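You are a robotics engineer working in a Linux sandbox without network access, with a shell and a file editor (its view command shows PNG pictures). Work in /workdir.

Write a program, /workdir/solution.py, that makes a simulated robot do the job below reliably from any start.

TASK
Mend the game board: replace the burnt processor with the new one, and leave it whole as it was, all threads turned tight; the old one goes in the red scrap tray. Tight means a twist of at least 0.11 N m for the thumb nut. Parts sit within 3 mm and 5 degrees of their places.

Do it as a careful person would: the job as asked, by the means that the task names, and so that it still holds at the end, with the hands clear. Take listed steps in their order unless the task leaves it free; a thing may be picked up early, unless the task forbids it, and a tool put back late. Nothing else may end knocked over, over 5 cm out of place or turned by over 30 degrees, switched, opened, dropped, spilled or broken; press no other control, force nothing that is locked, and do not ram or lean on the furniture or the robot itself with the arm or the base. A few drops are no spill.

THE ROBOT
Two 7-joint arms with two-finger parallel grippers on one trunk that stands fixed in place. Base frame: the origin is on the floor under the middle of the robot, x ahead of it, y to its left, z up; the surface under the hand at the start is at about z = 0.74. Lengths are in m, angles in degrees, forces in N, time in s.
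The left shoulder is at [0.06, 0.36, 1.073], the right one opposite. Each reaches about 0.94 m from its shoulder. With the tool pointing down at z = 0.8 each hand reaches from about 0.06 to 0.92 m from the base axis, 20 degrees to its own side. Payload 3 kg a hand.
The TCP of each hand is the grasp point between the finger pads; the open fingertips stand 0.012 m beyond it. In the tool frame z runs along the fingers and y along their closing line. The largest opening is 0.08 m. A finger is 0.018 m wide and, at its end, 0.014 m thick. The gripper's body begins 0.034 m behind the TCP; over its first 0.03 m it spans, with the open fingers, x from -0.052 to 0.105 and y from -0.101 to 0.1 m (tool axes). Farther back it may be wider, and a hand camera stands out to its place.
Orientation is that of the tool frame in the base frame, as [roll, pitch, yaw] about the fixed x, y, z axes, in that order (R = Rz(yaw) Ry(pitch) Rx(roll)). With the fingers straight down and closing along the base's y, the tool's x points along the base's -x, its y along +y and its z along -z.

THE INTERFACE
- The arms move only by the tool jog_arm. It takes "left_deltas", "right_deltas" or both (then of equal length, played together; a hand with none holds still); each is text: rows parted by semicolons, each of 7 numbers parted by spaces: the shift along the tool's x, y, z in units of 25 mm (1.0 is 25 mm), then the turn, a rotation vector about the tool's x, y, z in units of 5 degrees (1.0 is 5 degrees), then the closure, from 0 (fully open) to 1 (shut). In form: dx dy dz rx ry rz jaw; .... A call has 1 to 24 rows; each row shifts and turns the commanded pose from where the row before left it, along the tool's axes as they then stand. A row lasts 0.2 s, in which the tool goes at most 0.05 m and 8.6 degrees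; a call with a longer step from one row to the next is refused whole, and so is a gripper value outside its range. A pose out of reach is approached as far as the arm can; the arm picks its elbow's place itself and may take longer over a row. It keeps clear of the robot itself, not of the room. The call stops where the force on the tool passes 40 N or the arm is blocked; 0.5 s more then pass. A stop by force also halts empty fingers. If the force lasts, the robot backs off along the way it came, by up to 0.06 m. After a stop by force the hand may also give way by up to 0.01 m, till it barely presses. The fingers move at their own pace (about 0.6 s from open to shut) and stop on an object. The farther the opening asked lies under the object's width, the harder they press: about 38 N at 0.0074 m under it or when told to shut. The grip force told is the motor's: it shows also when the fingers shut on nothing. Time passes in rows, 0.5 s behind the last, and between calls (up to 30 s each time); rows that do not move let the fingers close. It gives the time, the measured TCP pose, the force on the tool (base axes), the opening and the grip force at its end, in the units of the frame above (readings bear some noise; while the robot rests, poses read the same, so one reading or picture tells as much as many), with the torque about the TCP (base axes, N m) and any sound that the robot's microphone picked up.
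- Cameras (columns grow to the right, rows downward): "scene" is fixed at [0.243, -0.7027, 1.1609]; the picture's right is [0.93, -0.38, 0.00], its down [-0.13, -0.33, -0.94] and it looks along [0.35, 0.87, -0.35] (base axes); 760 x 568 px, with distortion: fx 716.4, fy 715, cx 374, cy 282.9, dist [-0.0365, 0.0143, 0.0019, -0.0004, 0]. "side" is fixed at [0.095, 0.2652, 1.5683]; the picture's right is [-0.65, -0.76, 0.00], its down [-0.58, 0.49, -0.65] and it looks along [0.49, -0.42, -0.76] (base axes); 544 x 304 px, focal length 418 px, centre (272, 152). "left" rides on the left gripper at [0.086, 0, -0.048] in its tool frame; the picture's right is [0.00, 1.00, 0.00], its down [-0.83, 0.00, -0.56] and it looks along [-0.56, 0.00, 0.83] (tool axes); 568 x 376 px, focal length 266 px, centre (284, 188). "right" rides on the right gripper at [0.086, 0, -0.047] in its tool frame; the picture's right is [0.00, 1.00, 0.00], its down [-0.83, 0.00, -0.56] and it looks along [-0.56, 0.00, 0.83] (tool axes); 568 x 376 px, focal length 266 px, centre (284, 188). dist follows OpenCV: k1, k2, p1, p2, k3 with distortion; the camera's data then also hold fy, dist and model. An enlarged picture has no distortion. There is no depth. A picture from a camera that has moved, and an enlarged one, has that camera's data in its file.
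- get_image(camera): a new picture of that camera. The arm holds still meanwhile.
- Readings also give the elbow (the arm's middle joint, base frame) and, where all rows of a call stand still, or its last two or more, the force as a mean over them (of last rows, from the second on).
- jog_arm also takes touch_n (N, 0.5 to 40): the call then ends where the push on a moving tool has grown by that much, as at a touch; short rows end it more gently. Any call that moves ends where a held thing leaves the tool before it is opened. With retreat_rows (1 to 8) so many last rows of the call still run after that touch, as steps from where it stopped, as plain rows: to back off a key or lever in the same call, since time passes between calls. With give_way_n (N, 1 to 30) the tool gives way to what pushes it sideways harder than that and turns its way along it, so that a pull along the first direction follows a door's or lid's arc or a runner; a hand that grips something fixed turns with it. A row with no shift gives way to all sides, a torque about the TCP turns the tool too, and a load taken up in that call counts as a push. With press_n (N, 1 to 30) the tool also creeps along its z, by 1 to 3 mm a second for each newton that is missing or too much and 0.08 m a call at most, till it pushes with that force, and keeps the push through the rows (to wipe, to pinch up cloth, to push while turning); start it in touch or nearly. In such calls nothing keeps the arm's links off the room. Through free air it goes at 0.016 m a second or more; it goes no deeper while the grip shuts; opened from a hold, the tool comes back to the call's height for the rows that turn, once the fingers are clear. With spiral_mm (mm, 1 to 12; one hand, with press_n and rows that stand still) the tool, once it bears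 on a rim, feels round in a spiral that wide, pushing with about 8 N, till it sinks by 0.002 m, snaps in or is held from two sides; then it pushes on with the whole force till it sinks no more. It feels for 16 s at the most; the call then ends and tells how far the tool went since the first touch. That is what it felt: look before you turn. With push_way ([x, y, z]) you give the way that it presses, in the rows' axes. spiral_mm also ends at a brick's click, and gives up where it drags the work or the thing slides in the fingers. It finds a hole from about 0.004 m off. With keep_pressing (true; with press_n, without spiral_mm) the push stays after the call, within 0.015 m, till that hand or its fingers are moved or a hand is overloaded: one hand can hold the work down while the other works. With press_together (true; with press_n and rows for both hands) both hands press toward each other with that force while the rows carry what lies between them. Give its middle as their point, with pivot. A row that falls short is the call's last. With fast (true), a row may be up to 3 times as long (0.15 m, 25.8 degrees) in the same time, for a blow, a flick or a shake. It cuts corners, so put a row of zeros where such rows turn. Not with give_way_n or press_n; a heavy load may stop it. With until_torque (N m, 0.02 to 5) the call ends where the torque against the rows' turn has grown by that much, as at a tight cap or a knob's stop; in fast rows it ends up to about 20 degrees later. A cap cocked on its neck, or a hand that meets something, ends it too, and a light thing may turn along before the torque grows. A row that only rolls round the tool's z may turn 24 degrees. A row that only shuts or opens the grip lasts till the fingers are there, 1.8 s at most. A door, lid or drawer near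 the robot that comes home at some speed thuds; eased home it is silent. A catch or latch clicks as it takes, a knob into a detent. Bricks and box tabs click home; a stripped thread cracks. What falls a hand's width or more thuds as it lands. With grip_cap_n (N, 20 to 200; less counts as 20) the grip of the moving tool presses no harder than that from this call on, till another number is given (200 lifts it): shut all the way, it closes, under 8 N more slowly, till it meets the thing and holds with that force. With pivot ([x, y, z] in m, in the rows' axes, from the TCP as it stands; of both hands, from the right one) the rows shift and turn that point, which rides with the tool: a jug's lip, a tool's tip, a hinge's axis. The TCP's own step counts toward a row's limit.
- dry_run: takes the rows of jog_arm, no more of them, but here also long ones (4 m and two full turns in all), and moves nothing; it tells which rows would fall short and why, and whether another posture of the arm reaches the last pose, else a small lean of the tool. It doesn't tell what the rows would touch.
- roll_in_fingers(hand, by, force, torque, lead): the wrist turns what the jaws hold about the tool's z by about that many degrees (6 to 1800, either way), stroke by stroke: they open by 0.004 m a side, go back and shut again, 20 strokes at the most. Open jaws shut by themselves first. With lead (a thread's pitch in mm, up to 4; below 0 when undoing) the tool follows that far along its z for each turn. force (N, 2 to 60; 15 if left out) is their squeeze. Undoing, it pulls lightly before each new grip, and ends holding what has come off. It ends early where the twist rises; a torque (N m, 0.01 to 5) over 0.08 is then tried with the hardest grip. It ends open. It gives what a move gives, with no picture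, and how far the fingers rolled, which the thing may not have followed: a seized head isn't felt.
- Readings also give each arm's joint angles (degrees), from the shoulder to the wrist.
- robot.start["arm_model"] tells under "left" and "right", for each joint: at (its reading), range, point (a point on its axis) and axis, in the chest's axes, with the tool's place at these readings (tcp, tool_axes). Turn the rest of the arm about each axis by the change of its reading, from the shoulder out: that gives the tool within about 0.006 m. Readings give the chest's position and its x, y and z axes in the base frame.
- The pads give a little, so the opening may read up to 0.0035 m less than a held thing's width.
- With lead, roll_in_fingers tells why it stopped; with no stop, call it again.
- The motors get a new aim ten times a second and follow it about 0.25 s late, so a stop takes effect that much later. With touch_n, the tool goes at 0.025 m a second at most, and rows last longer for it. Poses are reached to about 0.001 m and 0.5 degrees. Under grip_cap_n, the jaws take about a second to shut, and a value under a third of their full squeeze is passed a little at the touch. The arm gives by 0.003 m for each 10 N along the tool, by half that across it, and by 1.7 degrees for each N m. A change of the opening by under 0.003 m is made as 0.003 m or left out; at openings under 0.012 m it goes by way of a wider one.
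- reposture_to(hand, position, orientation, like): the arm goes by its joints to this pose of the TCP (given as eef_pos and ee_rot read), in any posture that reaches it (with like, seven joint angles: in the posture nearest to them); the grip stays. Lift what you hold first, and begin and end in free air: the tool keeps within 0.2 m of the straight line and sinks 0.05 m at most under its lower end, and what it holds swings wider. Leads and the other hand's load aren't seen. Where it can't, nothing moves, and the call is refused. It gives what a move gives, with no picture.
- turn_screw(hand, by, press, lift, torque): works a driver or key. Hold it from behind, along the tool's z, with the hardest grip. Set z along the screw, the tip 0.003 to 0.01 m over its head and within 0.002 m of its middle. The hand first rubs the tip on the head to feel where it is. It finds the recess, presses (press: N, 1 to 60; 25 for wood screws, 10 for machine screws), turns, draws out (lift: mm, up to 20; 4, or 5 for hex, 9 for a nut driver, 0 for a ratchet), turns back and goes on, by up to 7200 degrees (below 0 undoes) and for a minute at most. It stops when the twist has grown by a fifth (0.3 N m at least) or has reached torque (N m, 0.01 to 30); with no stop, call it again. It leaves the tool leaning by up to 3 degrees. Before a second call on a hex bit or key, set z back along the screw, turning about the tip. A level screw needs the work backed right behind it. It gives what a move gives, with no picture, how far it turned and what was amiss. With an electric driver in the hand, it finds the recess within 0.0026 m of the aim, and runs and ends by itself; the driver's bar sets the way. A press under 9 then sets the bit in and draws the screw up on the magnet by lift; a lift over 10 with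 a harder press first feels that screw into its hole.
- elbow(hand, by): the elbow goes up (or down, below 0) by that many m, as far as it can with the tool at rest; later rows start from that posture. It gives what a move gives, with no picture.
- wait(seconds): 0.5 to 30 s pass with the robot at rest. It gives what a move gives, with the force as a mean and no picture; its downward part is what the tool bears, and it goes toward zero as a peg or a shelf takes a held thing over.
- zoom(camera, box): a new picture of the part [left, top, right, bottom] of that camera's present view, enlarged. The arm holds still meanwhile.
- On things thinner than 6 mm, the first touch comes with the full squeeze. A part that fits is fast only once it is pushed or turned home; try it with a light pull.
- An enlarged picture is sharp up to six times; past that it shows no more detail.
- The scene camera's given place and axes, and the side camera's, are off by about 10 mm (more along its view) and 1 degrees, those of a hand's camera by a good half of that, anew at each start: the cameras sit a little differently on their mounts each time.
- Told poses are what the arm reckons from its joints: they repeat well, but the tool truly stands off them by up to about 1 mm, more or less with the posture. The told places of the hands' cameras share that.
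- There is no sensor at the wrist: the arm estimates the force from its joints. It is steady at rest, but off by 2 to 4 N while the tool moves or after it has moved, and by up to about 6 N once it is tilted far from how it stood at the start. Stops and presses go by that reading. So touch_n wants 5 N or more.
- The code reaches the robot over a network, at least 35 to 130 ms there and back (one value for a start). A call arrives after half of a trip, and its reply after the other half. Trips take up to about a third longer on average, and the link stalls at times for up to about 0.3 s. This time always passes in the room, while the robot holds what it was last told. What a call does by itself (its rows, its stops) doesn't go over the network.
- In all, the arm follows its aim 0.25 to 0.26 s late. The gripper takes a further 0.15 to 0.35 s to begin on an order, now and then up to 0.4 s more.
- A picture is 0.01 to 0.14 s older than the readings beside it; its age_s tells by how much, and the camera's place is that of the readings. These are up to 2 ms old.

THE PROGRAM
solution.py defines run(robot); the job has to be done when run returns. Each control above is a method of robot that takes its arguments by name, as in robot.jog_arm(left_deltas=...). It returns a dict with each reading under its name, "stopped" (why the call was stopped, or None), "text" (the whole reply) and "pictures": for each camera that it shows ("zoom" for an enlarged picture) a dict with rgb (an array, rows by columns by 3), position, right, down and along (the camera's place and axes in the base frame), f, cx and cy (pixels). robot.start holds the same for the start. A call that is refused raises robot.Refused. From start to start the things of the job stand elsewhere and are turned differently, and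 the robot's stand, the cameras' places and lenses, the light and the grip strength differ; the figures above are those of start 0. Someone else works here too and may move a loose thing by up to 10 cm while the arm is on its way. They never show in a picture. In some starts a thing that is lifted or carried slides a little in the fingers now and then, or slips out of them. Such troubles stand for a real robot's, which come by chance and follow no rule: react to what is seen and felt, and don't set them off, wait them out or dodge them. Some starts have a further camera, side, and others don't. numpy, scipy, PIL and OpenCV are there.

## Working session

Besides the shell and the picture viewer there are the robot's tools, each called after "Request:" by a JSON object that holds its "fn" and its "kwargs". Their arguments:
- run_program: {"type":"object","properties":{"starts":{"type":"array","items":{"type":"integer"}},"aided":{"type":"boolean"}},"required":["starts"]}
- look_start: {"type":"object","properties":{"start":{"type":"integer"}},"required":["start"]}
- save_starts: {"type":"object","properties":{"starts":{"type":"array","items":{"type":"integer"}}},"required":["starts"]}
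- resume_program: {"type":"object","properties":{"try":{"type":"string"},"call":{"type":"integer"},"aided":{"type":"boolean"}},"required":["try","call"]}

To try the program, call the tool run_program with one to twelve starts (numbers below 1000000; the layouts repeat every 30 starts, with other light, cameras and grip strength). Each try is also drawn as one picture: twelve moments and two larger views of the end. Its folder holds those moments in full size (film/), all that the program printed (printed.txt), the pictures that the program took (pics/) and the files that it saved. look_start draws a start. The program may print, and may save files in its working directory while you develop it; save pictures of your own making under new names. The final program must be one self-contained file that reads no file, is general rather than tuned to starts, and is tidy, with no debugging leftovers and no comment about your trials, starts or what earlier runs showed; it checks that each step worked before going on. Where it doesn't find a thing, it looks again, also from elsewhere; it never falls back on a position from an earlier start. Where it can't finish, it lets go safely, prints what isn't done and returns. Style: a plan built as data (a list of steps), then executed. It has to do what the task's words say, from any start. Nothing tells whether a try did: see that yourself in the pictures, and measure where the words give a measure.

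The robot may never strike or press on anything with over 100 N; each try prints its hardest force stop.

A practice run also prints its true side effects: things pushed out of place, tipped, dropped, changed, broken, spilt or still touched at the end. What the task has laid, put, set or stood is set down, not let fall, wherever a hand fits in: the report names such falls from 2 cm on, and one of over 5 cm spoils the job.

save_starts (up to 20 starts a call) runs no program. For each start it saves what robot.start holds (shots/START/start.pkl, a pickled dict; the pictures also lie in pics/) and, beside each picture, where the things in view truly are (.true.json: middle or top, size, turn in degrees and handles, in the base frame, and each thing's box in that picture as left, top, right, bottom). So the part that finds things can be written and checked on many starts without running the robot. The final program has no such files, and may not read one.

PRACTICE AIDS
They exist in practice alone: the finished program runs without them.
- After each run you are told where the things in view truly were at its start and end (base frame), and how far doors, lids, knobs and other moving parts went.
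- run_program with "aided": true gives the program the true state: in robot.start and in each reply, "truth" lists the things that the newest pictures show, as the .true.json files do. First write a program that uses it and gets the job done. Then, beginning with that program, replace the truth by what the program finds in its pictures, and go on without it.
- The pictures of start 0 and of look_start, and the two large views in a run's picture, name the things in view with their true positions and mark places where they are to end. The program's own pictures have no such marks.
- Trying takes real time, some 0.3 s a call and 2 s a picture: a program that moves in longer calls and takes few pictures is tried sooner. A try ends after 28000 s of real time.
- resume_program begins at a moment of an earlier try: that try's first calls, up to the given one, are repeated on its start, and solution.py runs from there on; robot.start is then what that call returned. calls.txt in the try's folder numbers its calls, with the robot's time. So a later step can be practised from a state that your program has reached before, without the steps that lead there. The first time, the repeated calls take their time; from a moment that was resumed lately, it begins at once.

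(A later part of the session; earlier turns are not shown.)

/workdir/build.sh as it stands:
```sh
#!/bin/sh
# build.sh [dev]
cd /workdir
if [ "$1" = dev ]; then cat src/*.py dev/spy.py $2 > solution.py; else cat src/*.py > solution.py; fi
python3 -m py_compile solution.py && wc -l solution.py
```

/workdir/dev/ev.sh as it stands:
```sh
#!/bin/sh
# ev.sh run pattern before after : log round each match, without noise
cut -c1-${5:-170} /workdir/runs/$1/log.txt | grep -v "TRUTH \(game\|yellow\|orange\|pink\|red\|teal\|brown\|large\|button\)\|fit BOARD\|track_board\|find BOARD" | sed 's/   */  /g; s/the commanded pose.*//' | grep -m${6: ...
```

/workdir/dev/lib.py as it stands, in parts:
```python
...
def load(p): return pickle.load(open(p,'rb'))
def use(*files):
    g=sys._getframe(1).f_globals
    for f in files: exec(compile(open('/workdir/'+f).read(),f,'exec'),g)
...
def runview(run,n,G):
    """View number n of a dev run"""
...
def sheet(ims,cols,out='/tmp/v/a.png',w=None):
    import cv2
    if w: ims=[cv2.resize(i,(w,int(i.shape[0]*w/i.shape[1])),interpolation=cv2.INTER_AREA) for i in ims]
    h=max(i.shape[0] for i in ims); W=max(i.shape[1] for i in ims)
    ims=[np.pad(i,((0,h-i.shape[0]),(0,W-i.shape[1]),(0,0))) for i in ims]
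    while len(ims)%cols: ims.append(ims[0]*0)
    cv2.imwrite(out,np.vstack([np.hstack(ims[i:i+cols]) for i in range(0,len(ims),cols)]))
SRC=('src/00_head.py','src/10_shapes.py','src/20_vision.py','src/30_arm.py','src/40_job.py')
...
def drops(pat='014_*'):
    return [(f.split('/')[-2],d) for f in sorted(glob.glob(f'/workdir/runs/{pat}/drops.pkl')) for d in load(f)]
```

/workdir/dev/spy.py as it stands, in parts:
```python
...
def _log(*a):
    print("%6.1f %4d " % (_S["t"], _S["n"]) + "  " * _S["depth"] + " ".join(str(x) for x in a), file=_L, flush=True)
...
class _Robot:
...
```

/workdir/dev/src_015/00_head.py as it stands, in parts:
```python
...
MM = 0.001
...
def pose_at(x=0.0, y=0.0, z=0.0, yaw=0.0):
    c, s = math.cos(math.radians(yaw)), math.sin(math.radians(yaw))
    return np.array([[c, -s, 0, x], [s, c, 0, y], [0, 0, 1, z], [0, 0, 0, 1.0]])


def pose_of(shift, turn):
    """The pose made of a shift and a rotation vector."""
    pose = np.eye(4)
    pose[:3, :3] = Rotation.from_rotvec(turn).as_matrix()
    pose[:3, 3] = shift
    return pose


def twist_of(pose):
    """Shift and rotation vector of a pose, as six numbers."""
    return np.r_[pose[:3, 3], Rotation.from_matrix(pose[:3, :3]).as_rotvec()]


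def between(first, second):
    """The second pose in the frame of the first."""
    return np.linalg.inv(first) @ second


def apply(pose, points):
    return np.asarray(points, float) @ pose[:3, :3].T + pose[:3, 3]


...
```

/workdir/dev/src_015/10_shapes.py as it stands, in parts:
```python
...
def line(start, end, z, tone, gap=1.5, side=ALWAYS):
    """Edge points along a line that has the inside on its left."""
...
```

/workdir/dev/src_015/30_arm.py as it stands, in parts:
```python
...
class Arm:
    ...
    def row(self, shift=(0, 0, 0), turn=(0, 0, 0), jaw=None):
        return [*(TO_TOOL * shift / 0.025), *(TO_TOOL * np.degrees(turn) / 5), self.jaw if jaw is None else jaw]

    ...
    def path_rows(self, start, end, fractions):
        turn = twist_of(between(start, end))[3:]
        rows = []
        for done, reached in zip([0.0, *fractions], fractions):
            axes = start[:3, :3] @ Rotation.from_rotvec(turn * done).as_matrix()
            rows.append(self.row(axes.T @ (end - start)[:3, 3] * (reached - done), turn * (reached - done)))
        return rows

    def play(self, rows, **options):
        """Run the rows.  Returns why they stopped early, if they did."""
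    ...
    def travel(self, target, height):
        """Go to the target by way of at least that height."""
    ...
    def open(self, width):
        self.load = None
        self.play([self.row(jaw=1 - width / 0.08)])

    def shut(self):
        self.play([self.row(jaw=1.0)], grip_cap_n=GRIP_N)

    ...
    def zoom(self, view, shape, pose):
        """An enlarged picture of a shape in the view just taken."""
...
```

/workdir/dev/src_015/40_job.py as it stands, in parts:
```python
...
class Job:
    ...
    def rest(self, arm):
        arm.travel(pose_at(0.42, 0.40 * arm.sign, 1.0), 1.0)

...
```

```bash
cd /workdir; grep -n "TRUTH thumb" runs/015_start24/log.txt | cut -c1-110 | tail -22 | head -12;  dev/ev.sh 015_start24 "missed the first nut" 12 1 170; echo =====;  dev/ev.sh 015_start18 "second nut isn't where" 24 1 170; grep -n "TRUTH thumb" runs/015_start18/log.txt | tail -4 | cut -c1-150
```

```text
6:   0.0    0       TRUTH thumb nut1 [647, -64, 811] yaw -19 tilt 0
7:   0.0    0       TRUTH thumb nut2 [672, -115, 811] yaw -19 tilt 0
94:  74.1   46               TRUTH thumb nut1 [647, -64, 813] yaw -37 tilt 0
126: 103.6   58               TRUTH thumb nut1 [647, -64, 815] yaw 17 tilt 0
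127: 103.6   58               TRUTH thumb nut2 [671, -115, 811] yaw -19 tilt 0
161: 142.3   70           TRUTH thumb nut1 [515, -20, 831] yaw 248 tilt 0
179: 152.4   78               TRUTH thumb nut1 [515, -20, 745] yaw 248 tilt 0
213: 188.5   92               TRUTH thumb nut2 [671, -115, 813] yaw -36 tilt 0
246: 218.3  106               TRUTH thumb nut2 [671, -115, 815] yaw 53 tilt 0
280: 244.1  118           TRUTH thumb nut2 [494, -90, 831] yaw 111 tilt 0
299: 253.9  126                 TRUTH thumb nut2 [494, -91, 745] yaw 111 tilt 0
1000: 595.3  433                 TRUTH thumb nut1 [426, -25, 745] yaw 240 tilt 0
 579.6  421  examine right view421 <first nut mat> (514.8 -20.3 740.2 y0.3 t0.0) [0.001 0.001 0.  0.005 0.005 0.017]
 579.6  422  fit NUT [view422] (514.8 -20.3 740.2 y0.3 t0.0) => (515.1 -20.3 740.3 y0.3 t0.0) 0.63
 579.6  422  examine => (515.1 -20.3 740.3 y0.3 t0.0)
 579.6  422  feel [0.7582 0.0050] [0.7542 0.0020]
 582.5  423  . jog_ r n10 {'touch_n': 6} -> [515.4, -20.6, 754.3] w27.8 g0 F[0.9, 0.1, 1.1] M0.19 j7 63 
 582.5  423  feel => False
 582.5  423  settle (514.8 -20.3 754.2 y-25.8 t0.0)
 583.4  424  . jog_ r n1  -> [515.4, -20.7, 753.4] w27.8 g0 F[1.0, 0.5, 0.9] M0.16 j7 63 
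 584.2  425  . jog_ r n1  -> [514.3, -20.1, 753.5] w27.8 g0 F[0.3, 0.9, 1.4] M0.09 j7 63 
 585.0  426  . jog_ r n1  -> [514.4, -20.2, 754.6] w27.8 g0 F[-0.4, -0.4, 0.4] M-0.01 j7 63 
 585.0  426  settled [-0.37  0.06  0.41] yaw -0.15 tilt 0.20
 586.6  427  . jog_ r n1 {'grip_cap_n': 28} -> [514.3, -20.3, 754.5] w0.0 g34 F[-0.4, -0.4, 0.4] M-0.01 j7 63 
 586.6  427  !! pick Trouble the grip missed the first nut
 586.6  427  !! fetch Trouble the grip missed the first nut
=====
 680.3  499  spot => (569.5 -11.0 754.3 y0.9 t0.0)
 682.4  500  . jog_ l n6  -> [568.8, -11.2, 839.5] w27.7 g0 F[-0.9, -1.6, 1.1] M0.04 j7 -52 
 683.3  501  . jog_ l n2  -> [569.6, -10.9, 800.5] w27.7 g0 F[-0.8, 0.2, 0.3] M-0.07 j7 -50 
 684.0  502  . jog_ l n1  -> [569.4, -10.8, 800.4] w27.7 g0 F[-0.7, 0.3, 0.0] M-0.06 j7 -50 
 684.0  503  examine left view503 <second nut lost> (569.5 -11.0 754.3 y0.9 t0.0) [0.001 0.001 0.  0.005 0.005 0.017]
 684.0  504  fit NUT [view504] (569.5 -11.0 754.3 y0.9 t0.0) => (569.9 -10.8 754.2 y0.9 t0.0) 0.24
 684.0  504  locate left <second nut lost>
 685.1  505  . jog_ l n2  -> [568.9, -10.3, 847.3] w27.7 g0 F[0.5, 0.5, -1.4] M-0.42 j7 -52 
 686.9  506  . jog_ l n6  -> [569.7, -11.0, 847.0] w27.7 g0 F[-0.9, -1.8, -1.6] M0.01 j7 44 
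 687.6  507  . jog_ l n1  -> [569.7, -11.0, 844.7] w27.7 g0 F[-1.4, -1.6, -0.7] M0.18 j7 43 
 688.4  508  . jog_ l n1  -> [569.7, -11.0, 844.8] w27.7 g0 F[-1.4, -1.6, -0.6] M0.17 j7 43 
 688.4  509  spot left view509 <second nut lost> 0.1300 0.7400
 688.4  509  find NUT view509 [ 0.569 -0.011] 0.1300 0.7400 => [[(578.2 -11.7 740.0 y-0.0 t0.0) 0.2577]] cpu0.1
 688.4  509  spot left view509 <second nut lost> 0.1300 0.7540
 688.4  509  find NUT view509 [ 0.569 -0.011] 0.1300 0.7540 => [[(569.6 -11.8 754.0 y-0.0 t0.0) 0.3918]] cpu0.1
 688.4  509  examine left view509 <second nut lost> (569.6 -11.8 754.0 y-0.0 t0.0) [0.02  0.02  0.001 0.005 0.005 0.349]
 688.4  510  fit NUT [view510] (569.6 -11.8 754.0 y-0.0 t0.0) => (569.2 -11.3 754.2 y-0.0 t0.0) 0.77
 688.4  510  examine => (569.2 -11.3 754.2 y-0.0 t0.0)
 688.4  510  spot => (569.2 -11.3 754.2 y0.9 t0.0)
 690.4  511  . jog_ l n6  -> [568.9, -12.1, 839.2] w27.7 g0 F[0.4, 0.7, 1.6] M0.03 j7 -52 
 691.3  512  . jog_ l n2  -> [569.5, -11.2, 800.1] w27.7 g0 F[-0.9, -1.3, 0.5] M0.08 j7 -51 
 692.1  513  . jog_ l n1  -> [569.2, -11.1, 800.2] w27.7 g0 F[-0.9, -1.2, 0.5] M0.10 j7 -51 
 692.1  514  examine left view514 <second nut lost> (569.2 -11.3 754.2 y0.9 t0.0) [0.001 0.001 0.  0.005 0.005 0.017]
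 692.1  515  fit NUT [view515] (569.2 -11.3 754.2 y0.9 t0.0) => (570.0 -11.0 754.2 y0.9 t0.0) 0.24
 692.1  515  !! pick Trouble the second nut isn't where it was seen
 692.1  515  !! fetch Trouble the second nut isn't where it was seen
1019: 601.5  432               TRUTH thumb nut1 [563, 57, 813] yaw 117 tilt 0
1060: 636.6  448               TRUTH thumb nut1 [562, 57, 811] yaw 169 tilt 0
1106: 654.2  467                 TRUTH thumb nut1 [562, 57, 811] yaw 177 tilt 0
1154: 671.9  487                 TRUTH thumb nut2 [570, -10, 759] yaw -22 tilt 0
```

```bash
cd /workdir; grep -n "TRUTH thumb nut2" runs/015_start22/log.txt | cut -c1-120; mkdir -p /tmp/v; cat > dev/t20.py <<'E'
from lib import *
use(*SRC)
ims=[]
for run,ns in (('015_start22',(558,559,563,564)),('015_start18',(509,510,514,515))):
    for n in ns:
        v=runview(run,n,globals()); ims.append(v.rgb[:,:,::-1].astype(np.uint8))
sheet(ims,4,w=480)
E
cd dev && python3 t20.py
```

```text
7:   0.0    0       TRUTH thumb nut2 [608, -95, 811] yaw -11 tilt 0
164: 146.2   75           TRUTH thumb nut2 [607, -95, 811] yaw -11 tilt 0
217: 193.8   98               TRUTH thumb nut2 [607, -95, 813] yaw -36 tilt 0
253: 225.5  113               TRUTH thumb nut2 [607, -95, 815] yaw 36 tilt 0
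295: 269.0  130           TRUTH thumb nut2 [453, 8, 832] yaw 248 tilt 0
315: 279.6  138                 TRUTH thumb nut2 [453, 9, 745] yaw 248 tilt 0
1490: 879.3  665               TRUTH thumb nut2 [606, -96, 824] yaw -86 tilt 0
1525: 890.4  674               TRUTH thumb nut2 [607, -95, 815] yaw 215 tilt 0
1564: 928.6  688               TRUTH thumb nut2 [607, -96, 813] yaw 248 tilt 0
1603: 967.9  703               TRUTH thumb nut2 [607, -96, 811] yaw -89 tilt 0
```

View /tmp/v/a.png

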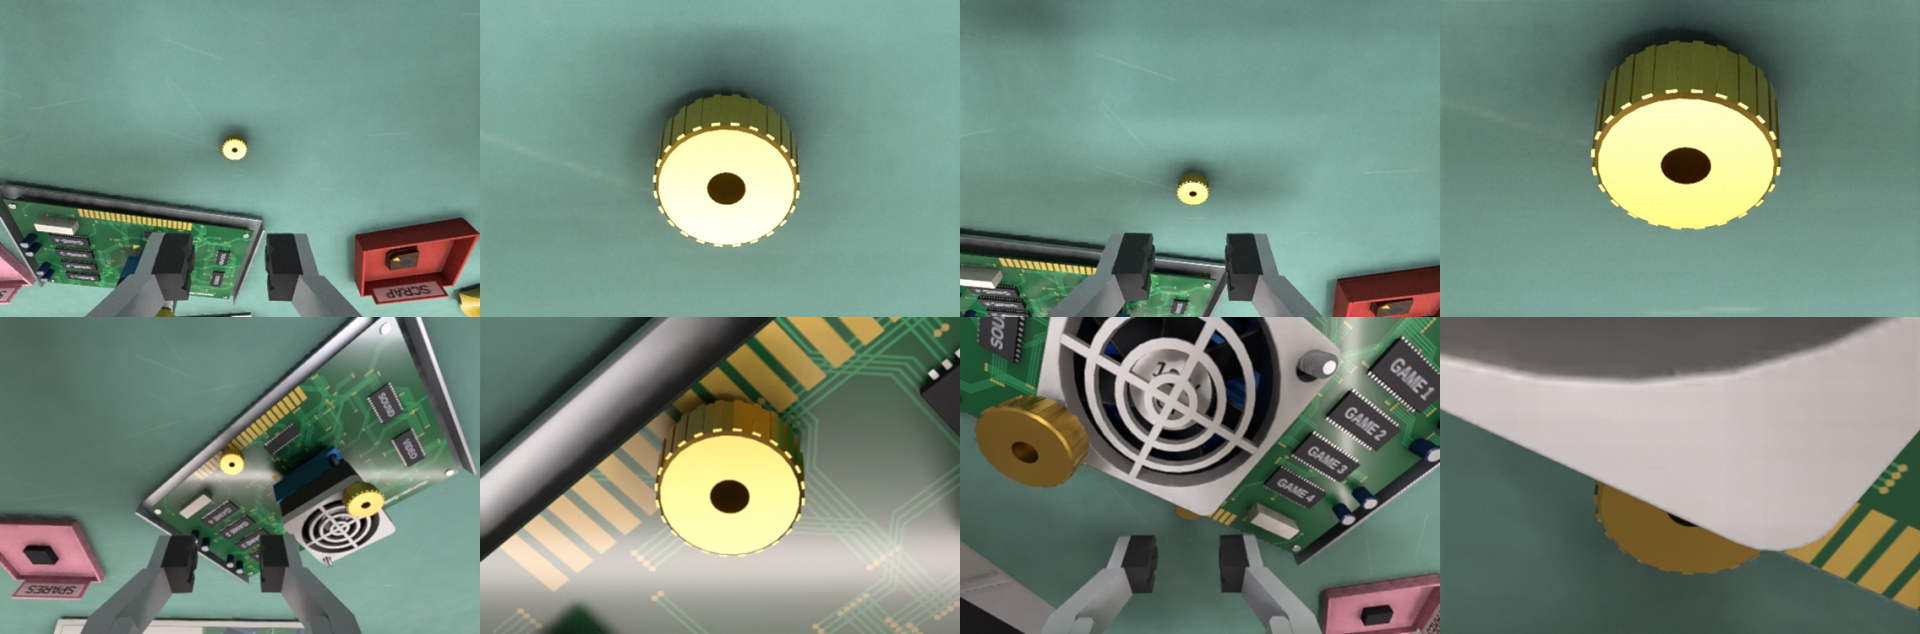

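```bash
cd /workdir/dev; cat > t21.py <<'E'
from lib import *
use(*SRC)
D=drops()
print(D[0][1]['t'])
from collections import defaultdict
by=defaultdict(list)
for i,(run,d) in enumerate(D):
    t=d['t']; b=apply(np.linalg.inv(d['board']),t['centre'])*1e3
    by[d['name'].split()[-1]].append("%d:(%.0f,%.0f) z%.0f t%s"%(i,b[0],b[1],t['foot_top_z'][0]*1e3-740,t['tilt']))
for k,v in by.items(): print(k,len(v)); print('   ',' | '.join(v))
E
python3 t21.py
```

```text
{'name': 'thumb nut', 'centre': [0.615, 0.012, 0.745], 'size': [0.017, 0.017, 0.011], 'yaw': -147.0, 'tilt': 0, 'foot_top_z': [0.74, 0.751]}
nut 24
    0:(129,8) z0 t0 | 1:(41,-10) z14 t0 | 7:(-115,0) z0 t0 | 8:(-62,-9) z14 t0 | 12:(101,-18) z0 t0 | 13:(102,33) z0 t0 | 19:(-121,58) z0 t0 | 20:(-99,14) z0 t180 | 26:(-123,-15) z0 t0 | 27:(-37,-57) z14 t0 | 33:(-127,86) z0 t0 | 34:(1,1) z62 t90 | 38:(-120,-38) z0 t0 | 39:(3,-17) z62 t90 | 45:(-94,-21) z0 t180 | 46:(-102,-38) z0 t180 | 52:(-126,-16) z-4 t39 | 53:(-100,-2) z-3 t90 | 59:(-115,-2) z0 t0 | 60:(-64,-82) z10 t90 | 66:(-48,9) z14 t0 | 67:(-56,-31) z14 t0 | 73:(-89,38) z0 t0 | 74:(-124,98) z-3 t90
guard 12
    2:(118,27) z0 t166 | 9:(-106,-36) z0 t0 | 14:(-106,26) z0 t175 | 21:(-97,32) z0 t19 | 28:(-73,32) z0 t160 | 35:(-86,23) z0 t154 | 40:(-56,20) z14 t0 | 47:(-58,-16) z14 t0 | 54:(-115,45) z0 t0 | 61:(-55,-9) z14 t0 | 68:(-118,-7) z0 t180 | 75:(-95,24) z0 t162
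fan 12
    3:(72,14) z0 t30 | 10:(-61,25) z14 t12 | 15:(61,42) z14 t90 | 22:(-109,-7) z0 t19 | 29:(-93,3) z0 t20 | 36:(-68,20) z14 t2 | 41:(-135,2) z0 t180 | 48:(-96,30) z0 t13 | 55:(-112,103) z0 t90 | 62:(-1,0) z45 t0 | 69:(-117,3) z6 t0 | 76:(-86,-65) z0 t19
sink 12
    4:(49,64) z13 t176 | 11:(-6,-49) z17 t176 | 16:(68,-9) z14 t0 | 23:(-100,59) z3 t11 | 30:(-144,-16) z0 t19 | 37:(-31,-24) z14 t21 | 42:(-45,-40) z14 t180 | 49:(-43,-37) z14 t170 | 56:(-65,-12) z14 t0 | 63:(-73,-38) z9 t172 | 70:(-109,8) z21 t0 | 77:(-95,54) z0 t21
processor 20
    5:(8,53) z14 t7 | 6:(59,-186) z0 t0 | 17:(39,87) z13 t171 | 18:(50,-20) z34 t0 | 24:(-22,124) z0 t0 | 25:(79,-102) z0 t27 | 31:(16,34) z14 t0 | 32:(30,-86) z17 t0 | 43:(8,63) z16 t0 | 44:(104,-100) z0 t180 | 50:(5,37) z14 t0 | 51:(92,-100) z0 t178 | 57:(4,64) z16 t180 | 58:(-16,-177) z0 t180 | 64:(33,34) z14 t0 | 65:(3,-48) z14 t0 | 71:(-9,68) z16 t0 | 72:(-23,-89) z17 t0 | 78:(25,48) z14 t6 | 79:(40,-90) z17 t0
```

View /workdir/start0/pics/000_scene.png

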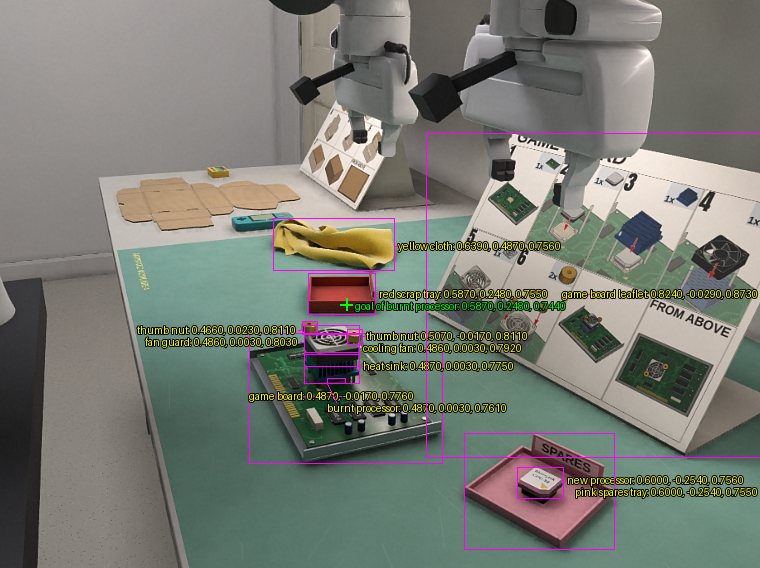

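```bash
cd /workdir/dev; cat > t22.py <<'E'
from lib import *
use(*SRC)
D=drops(); ims=[]
for i in map(int,sys.argv[1].split(',')):
    run,d=D[i]
    for w,z in d['views'][:int(sys.argv[2])]:
        im=runview(run,z,globals()).rgb[:,:,::-1].astype(np.uint8).copy()
        cv2.putText(im,"%d t%d"%(i,d['t']['tilt']),(5,25),0,.8,(0,255,255),2); ims.append(im)
sheet(ims,int(sys.argv[3]),w=int(sys.argv[4]))
E
python3 t22.py 54,68,9,14 2 4 480
```

```text
(no output)
```

View /tmp/v/a.png

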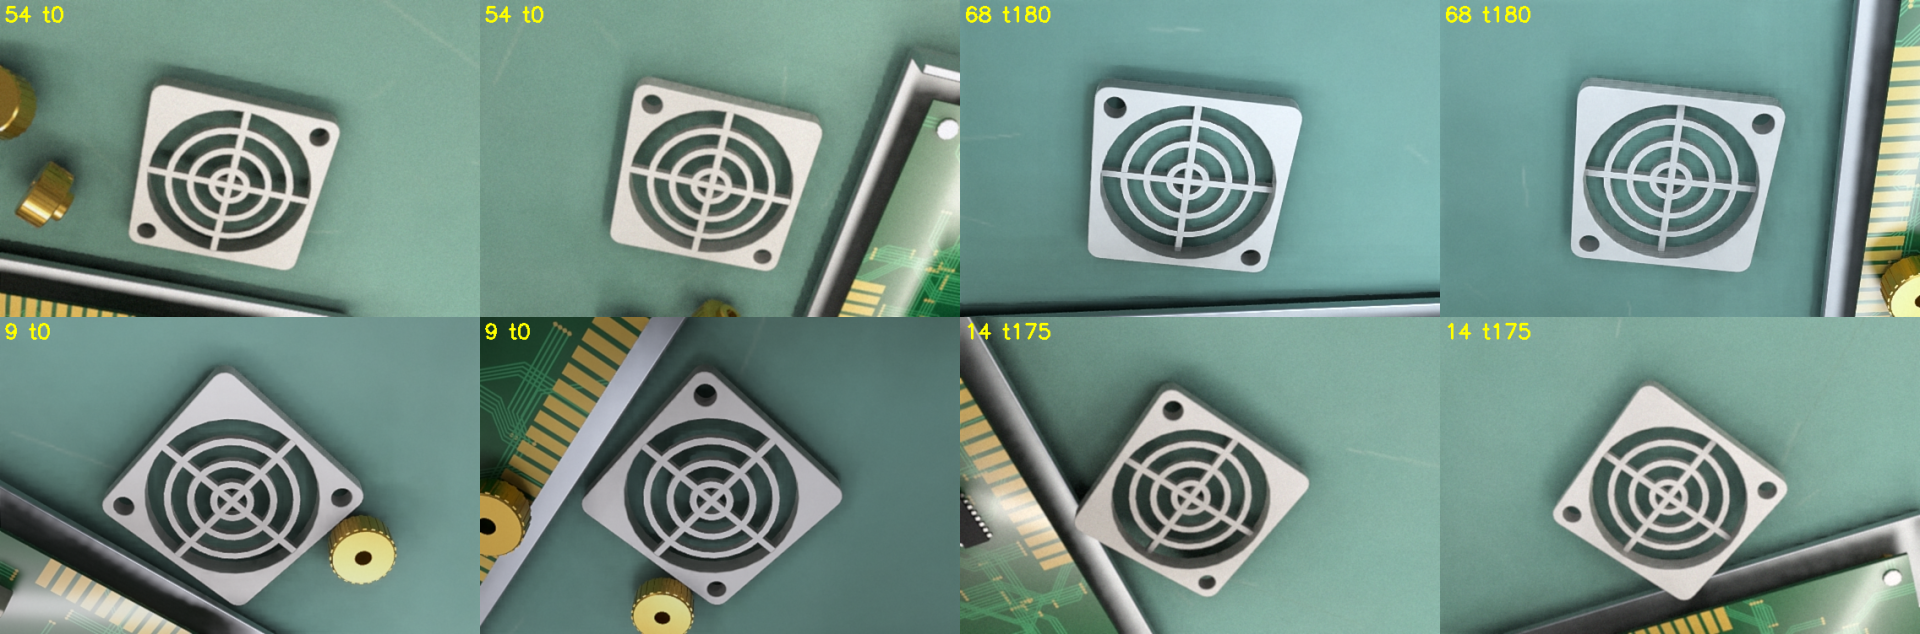

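```bash
cd /workdir; cat > dev/x3.py <<'E'

def run(robot):
    robot = _Robot(robot)
    out = []
    try:
        job = Job(robot); L, R = job.arms
        def shot(tag, centre, half):
            p = robot.get_image(camera="scene")["pictures"]["scene"]
            d = np.array(centre) - p["position"]; u = p["cx"] + p["f"] * (d @ p["right"]) / (d @ p["along"]); v = p["cy"] + p["f"] * (d @ p["down"]) / (d @ p["along"])
            h = p["f"] * half / (d @ p["along"])
            z = robot.zoom(camera="scene", box=[int(max(0, u - h * 1.33)), int(max(0, v - h)), int(min(760, u + h * 1.33)), int(min(568, v + h))])["pictures"]["zoom"]
            out.append((tag, z, L.pose, R.pose))
        job.rest(L)
        cam = np.array(robot.start["pictures"]["scene"]["position"])
        P = np.array([0.45, -0.15, 0.97]); az = math.degrees(math.atan2(*(P - cam)[1::-1]))
        R.jaw = 1 - 0.028 / 0.08
        for yaw in (az - 90, az):
            R.travel(pose_at(*P, yaw), 0.97); R.play([R.row()])
            shot("hand", P + (0, 0, 0.06), 0.11)
        # handover poses
        M = np.array([0.42, 0.0, 1.0])
        for giver, taker in ((L, R), (R, L)):
            poses = {}
            for arm in (giver, taker):
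                up = pose_at(*(M + (0, 0.2 * arm.sign, 0)), -90 * arm.sign if arm is giver else 0)
                arm.travel(up, 1.0)
            for arm in (giver, taker):
                arm.jaw = 1 - 0.028 / 0.08
                p = pose_of(M, (-math.pi / 2 * arm.sign, 0, 0)) @ pose_at(yaw=-90 * arm.sign if arm is giver else 0)
                poses[arm] = p
                target = p @ pose_at(z=0.05)
                change = twist_of(between(arm.aim, target)); n = 17
                _log("stop", arm.play(arm.path_rows(arm.aim, target, list((1 - np.cos(np.arange(1, n + 1) * math.pi / n)) / 2))))
                _log("err", (twist_of(between(target, arm.pose)) * ([1e3] * 3 + [57.3] * 3)).round(1))
                r = robot.wait(seconds=0.5); _log("joints", r[arm.side + "_joint angles"], r[arm.side + "_elbow"])
            shot("face", M, 0.3)
            giver.jaw = 1 - 0.017 / 0.08
            for arm, d in ((giver, 0.0), (taker, 0.03), (taker, 0.015), (taker, 0.0)):
                target = poses[arm] @ pose_at(z=d); n = 8
                try:
                    _log("stop", arm.play(arm.path_rows(arm.aim, target, list(np.arange(1, n + 1) / n)), touch_n=6))
                except Trouble as t:
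                    _log("trouble", t)
                _log("err", (twist_of(between(target, arm.pose)) * ([1e3] * 3 + [57.3] * 3)).round(1))
            shot("met", M, 0.06)
            taker.shut(); _log("width", taker.width)
            shot("shut", M, 0.06)
            taker.open(0.04)
            for arm in (taker, giver):
                target = poses[arm] @ pose_at(z=0.05); arm.play(arm.path_rows(arm.aim, target, [.25, .5, .75, 1]))
            for arm in (taker, giver):
                up = pose_at(*(M + (0, 0.2 * arm.sign, 0)), -90 * arm.sign if arm is giver else 0); n = 17
                arm.play(arm.path_rows(arm.aim, up, list((1 - np.cos(np.arange(1, n + 1) * math.pi / n)) / 2)))
                r = robot.wait(seconds=0.5); _log("joints", r[arm.side + "_joint angles"], r[arm.side + "_elbow"])
    except Exception:
        _log(_tb.format_exc())
    finally:
        _pk.dump(out, open("shots.pkl", "wb"))
E
./build.sh dev dev/x3.py
```

```text
1351 solution.py
```

Request:
{"fn": "run_program", "kwargs": {"starts": [0], "aided": true}}

```text
start 0: the program ran to its end; ended at 99 s after 59 calls; force stops 0; side effects: none; picture: runs/016_start0/film.png
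truly, at the start (base frame, m): game board middle [0.487, -0.017, 0.776], turned -90.0 degrees; heat sink middle [0.487, 0.003, 0.775], turned -90.0 degrees; cooling fan middle [0.486, 0.003, 0.792], turned -90.0 degrees; fan guard middle [0.486, 0.003, 0.803], turned -90.0 degrees; new processor middle [0.6, -0.254, 0.756], turned -66.0 degrees; thumb nut middle [0.466, 0.023, 0.811], turned -90.0 degrees; thumb nut middle [0.507, -0.017, 0.811], turned -90.0 degrees; burnt processor middle [0.487, 0.003, 0.761], turned -90.0 degrees; game scrap top [0.587, 0.248, 0.744], turned -109.0 degrees; red scrap tray middle [0.587, 0.248, 0.755], turned -109.0 degrees; pink spares tray middle [0.6, -0.254, 0.755], turned -66.0 degrees; game board leaflet middle [0.824, -0.029, 0.873], turned -78.0 degrees; yellow cloth middle [0.639, 0.487, 0.756], its own corners [[0.615, 0.555, 0.741], [0.564, 0.472, 0.741], [0.694, 0.367, 0.741], [0.734, 0.545, 0.741]], 34% lying open; orange t-shirt middle [0.649, -0.53, 0.77], its own corners (two of the hem, then the upper outer ends) [[0.571, -0.509, 0.742], [0.638, -0.559, 0.745], [0.636, -0.615, 0.741], [0.593, -0.441, 0.741]], the middle of its top edge [0.746, -0.555, 0.749], 18% lying open
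truly, at the end (base frame, m): game board middle [0.487, -0.017, 0.776], turned -90.0 degrees; heat sink middle [0.487, 0.003, 0.775], turned -90.0 degrees; cooling fan middle [0.486, 0.003, 0.792], turned -90.0 degrees; fan guard middle [0.486, 0.003, 0.803], turned -90.0 degrees; new processor middle [0.6, -0.254, 0.756], turned -66.0 degrees; thumb nut middle [0.466, 0.023, 0.811], turned -90.0 degrees; thumb nut middle [0.507, -0.017, 0.811], turned -90.0 degrees; burnt processor middle [0.487, 0.003, 0.761], turned -90.0 degrees; game scrap top [0.587, 0.248, 0.744], turned -109.0 degrees; red scrap tray middle [0.587, 0.248, 0.755], turned -109.0 degrees; pink spares tray middle [0.6, -0.254, 0.755], turned -66.0 degrees; yellow cloth middle [0.639, 0.487, 0.756], its own corners [[0.615, 0.555, 0.741], [0.564, 0.472, 0.741], [0.694, 0.367, 0.741], [0.734, 0.545, 0.741]], 34% lying open
truly, parts that move: brown mailer right inner wall turns from 90 (shut) to 0 (open) degrees: 0 at the start, 0 to 0 on the way, 0 at the end; brown mailer right wall top turns from 90 (shut) to 0 (open) degrees: 0 at the start, 0 to 0 on the way, 0 at the end
```

```bash
cd /workdir/dev; cut -c1-200 ../runs/016_start0/log.txt | grep -v TRUTH | tail -n +8 | grep "err\|joints\|stop \|trouble\|width\|text\|STOP\|Error"; cat > t23.py <<'E'
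from lib import *
use(*SRC)
S=load('/workdir/runs/016_start0/shots.pkl')
ims=[s[1]['rgb'][:,:,::-1].copy() for s in S]
sheet(ims,4,w=480)
E
python3 t23.py
```

```text
  20.4   14 stop None
  20.4   14 err [-0.1  0.8 -0.6  0.2 -0.  -0.1]
  21.5   15 joints [70.1, 3.1, -52.3, 151.7, 107.3, 84.2, -154.2] [0.144, 0.3189, 1.386]
  25.4   16 stop None
  25.4   16 err [-0.4  0.1  0.1  0.1 -0.2  0.2]
  26.5   17 joints [36.4, 1.9, -18.7, 151.8, 106.4, 82.7, -64.7] [0.147, -0.3289, 1.3861]
  29.3   20 stop None
  29.3   20 err [-0.3  0.  -1.1  0.1 -0.   0. ]
  31.5   21 stop None
  31.5   21 err [-0.3 -0.1 -0.3  0.1 -0.1  0.1]
  33.7   22 stop None
  33.7   22 err [-0.3 -0.4 -0.1  0.1 -0.1  0.1]
  35.8   23 stop None
  35.8   23 err [-0.4  0.1  0.   0.1 -0.1  0.1]
  41.6   26 width 0.0178
  51.0   33 joints [15.0, -21.7, 9.2, 152.6, 4.4, 48.7, 20.7] [0.017, -0.3581, 1.3968]
  56.1   35 joints [31.2, -21.4, -7.4, 152.4, -3.6, 48.7, -63.2] [0.0321, 0.389, 1.397]
  63.2   38 stop None
  63.2   38 err [ 0.5 -0.3 -0.1 -0.1  0.  -0. ]
  64.3   39 joints [66.5, 2.9, -48.8, 151.7, 107.0, 84.2, -154.2] [0.1451, -0.32, 1.3861]
  68.3   40 stop None
  68.3   40 err [ 0.8  0.  -0.6  0.  -0.2 -0.2]
  69.4   41 joints [41.3, 2.1, -23.5, 151.6, 106.6, 82.8, -64.6] [0.147, 0.3271, 1.386]
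  72.1   44 stop None
  72.1   44 err [-0.5  0.8  0.4 -0.  -0.1  0.1]
  74.3   45 stop None
  74.3   45 err [-0.2  0.  -0.3  0.  -0.2 -0.2]
  76.5   46 stop None
  76.5   46 err [ 0.5  0.2 -0.4  0.  -0.2 -0.2]
  78.7   47 stop None
  78.7   47 err [ 0.7 -0.1 -0.5  0.  -0.2 -0.2]
  84.5   50 width 0.0177
  93.7   57 joints [19.1, -21.3, 5.0, 152.4, 2.4, 48.7, 22.0] [0.0219, 0.366, 1.397]
  98.7   59 joints [30.1, -21.4, -6.4, 152.3, -3.0, 49.1, -63.7] [0.031, -0.387, 1.397]
```

View /tmp/v/a.png

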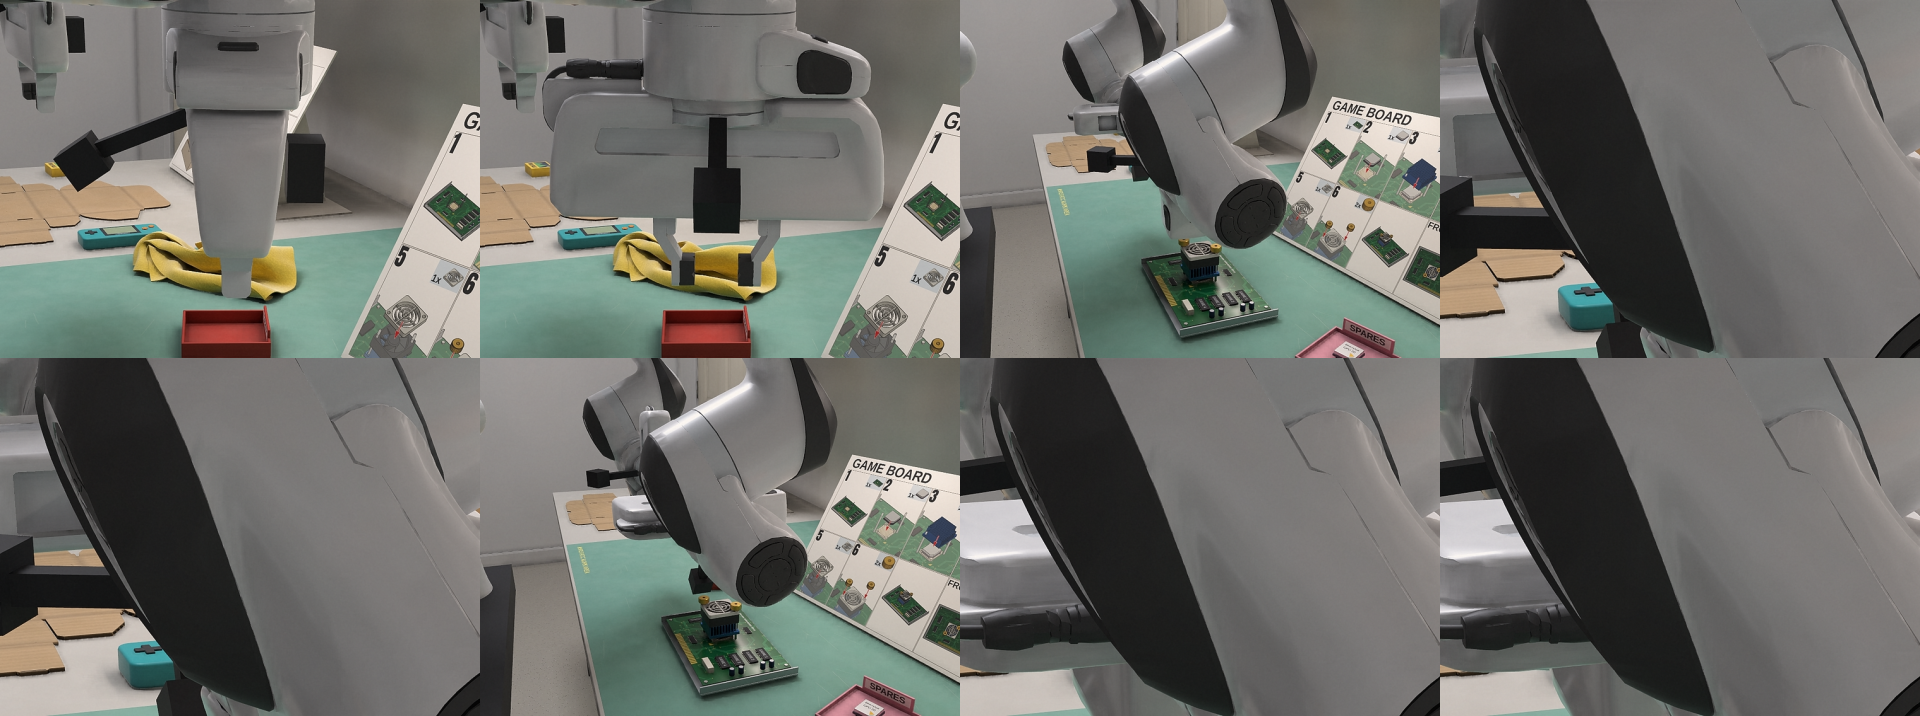

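```bash
cd /workdir/dev; cat > t24.py <<'E'
from lib import *
use(*SRC)
S=load('/workdir/runs/016_start0/shots.pkl')
ims=[]
for k,(tag,z,Lp,Rp) in enumerate(S[:2]):
    im=cv2.resize(z['rgb'][:,:,::-1].copy(),None,fx=1.25,fy=1.25); print(im.shape,z['f'])
    def pr(p):
        d=apply(Rp,np.array(p)*MM)-z['position']; return np.array([z['cx']+z['f']*(d@z['right'])/(d@z['along']), z['cy']+z['f']*(d@z['down'])/(d@z['along'])])*1.25
    # anchor on the fingertips
    tip=np.array([(237,297),(718-480,285)][k])*im.shape[1]/480
    ref=pr([0,-22,-12] if k==0 else [-9,0,-12])
    off=tip-ref; print(off)
    for a in range(-120,121,20):
        P=[(a,0,-12),(a,0,160)] if k==0 else [(0,a,-12),(0,a,160)]
        p,q=[tuple((pr(x)+off).astype(int)) for x in P]; cv2.line(im,p,q,(0,255,255),1); cv2.putText(im,str(a),(p[0]-10,p[1]+20),0,.45,(0,0,255),1)
    for h in range(0,161,20):
        P=[(-120,0,h),(120,0,h)] if k==0 else [(0,-120,h),(0,120,h)]
        p,q=[tuple((pr(x)+off).astype(int)) for x in P]; cv2.line(im,p,q,(0,255,255),1); cv2.putText(im,str(h),(20,p[1]),0,.5,(0,0,255),1)
    ims.append(im)
sheet(ims,2)
E
python3 t24.py
```

```text
(710, 950, 3) 1528.0
[-10.64 -11.51]
(710, 950, 3) 1528.0
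[ -8.65 -22.03]
```

View /tmp/v/a.png

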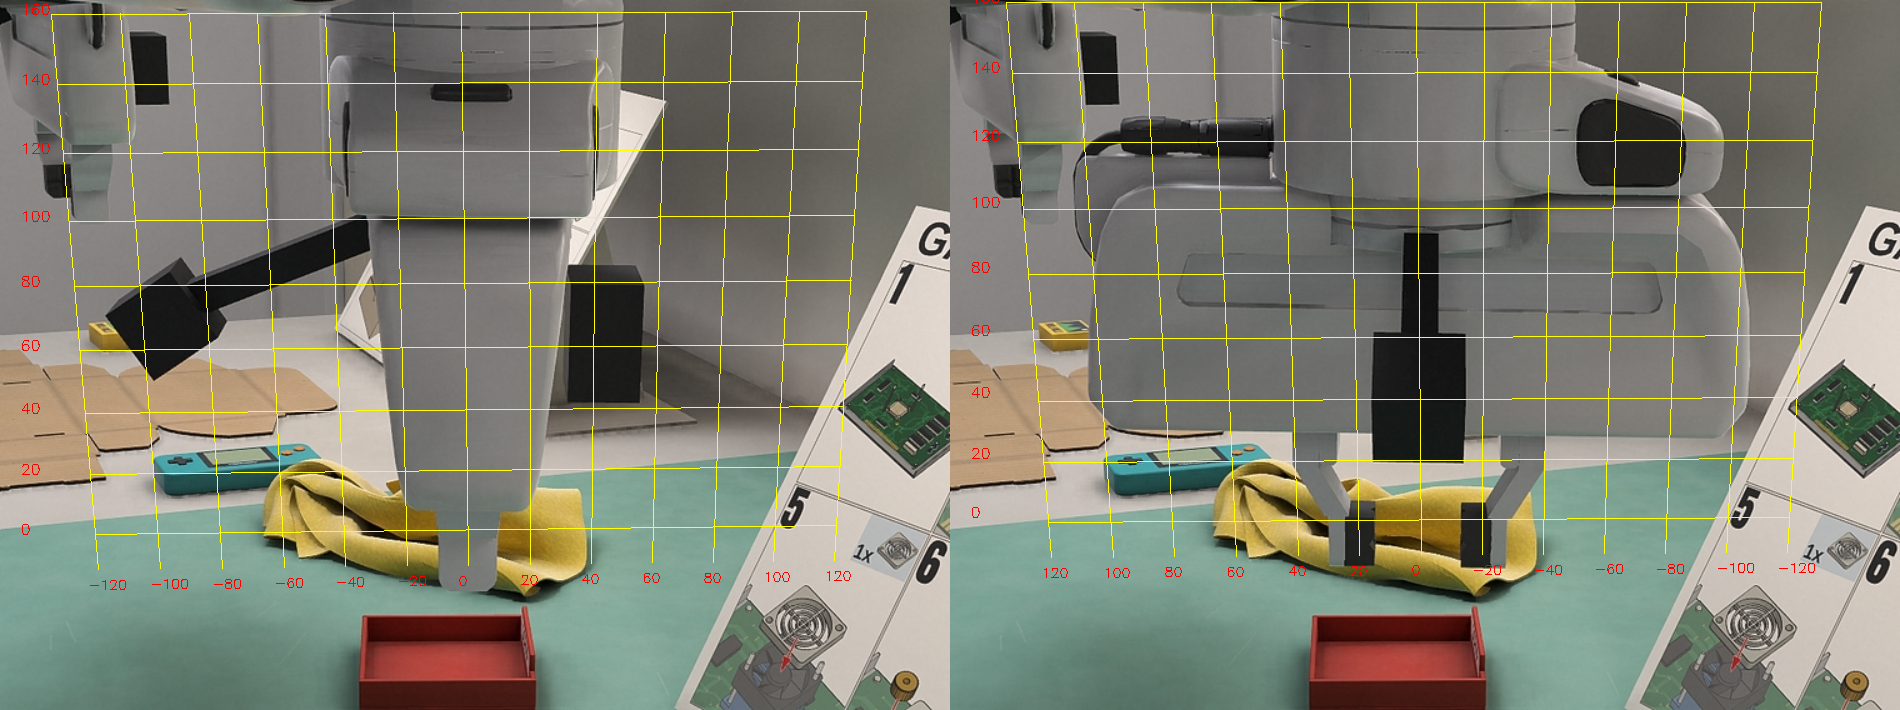

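```bash
cd /workdir
cd dev; python3 t22.py 41,20,42,44,53,55 2 4 480
```

```text
(no output)
```

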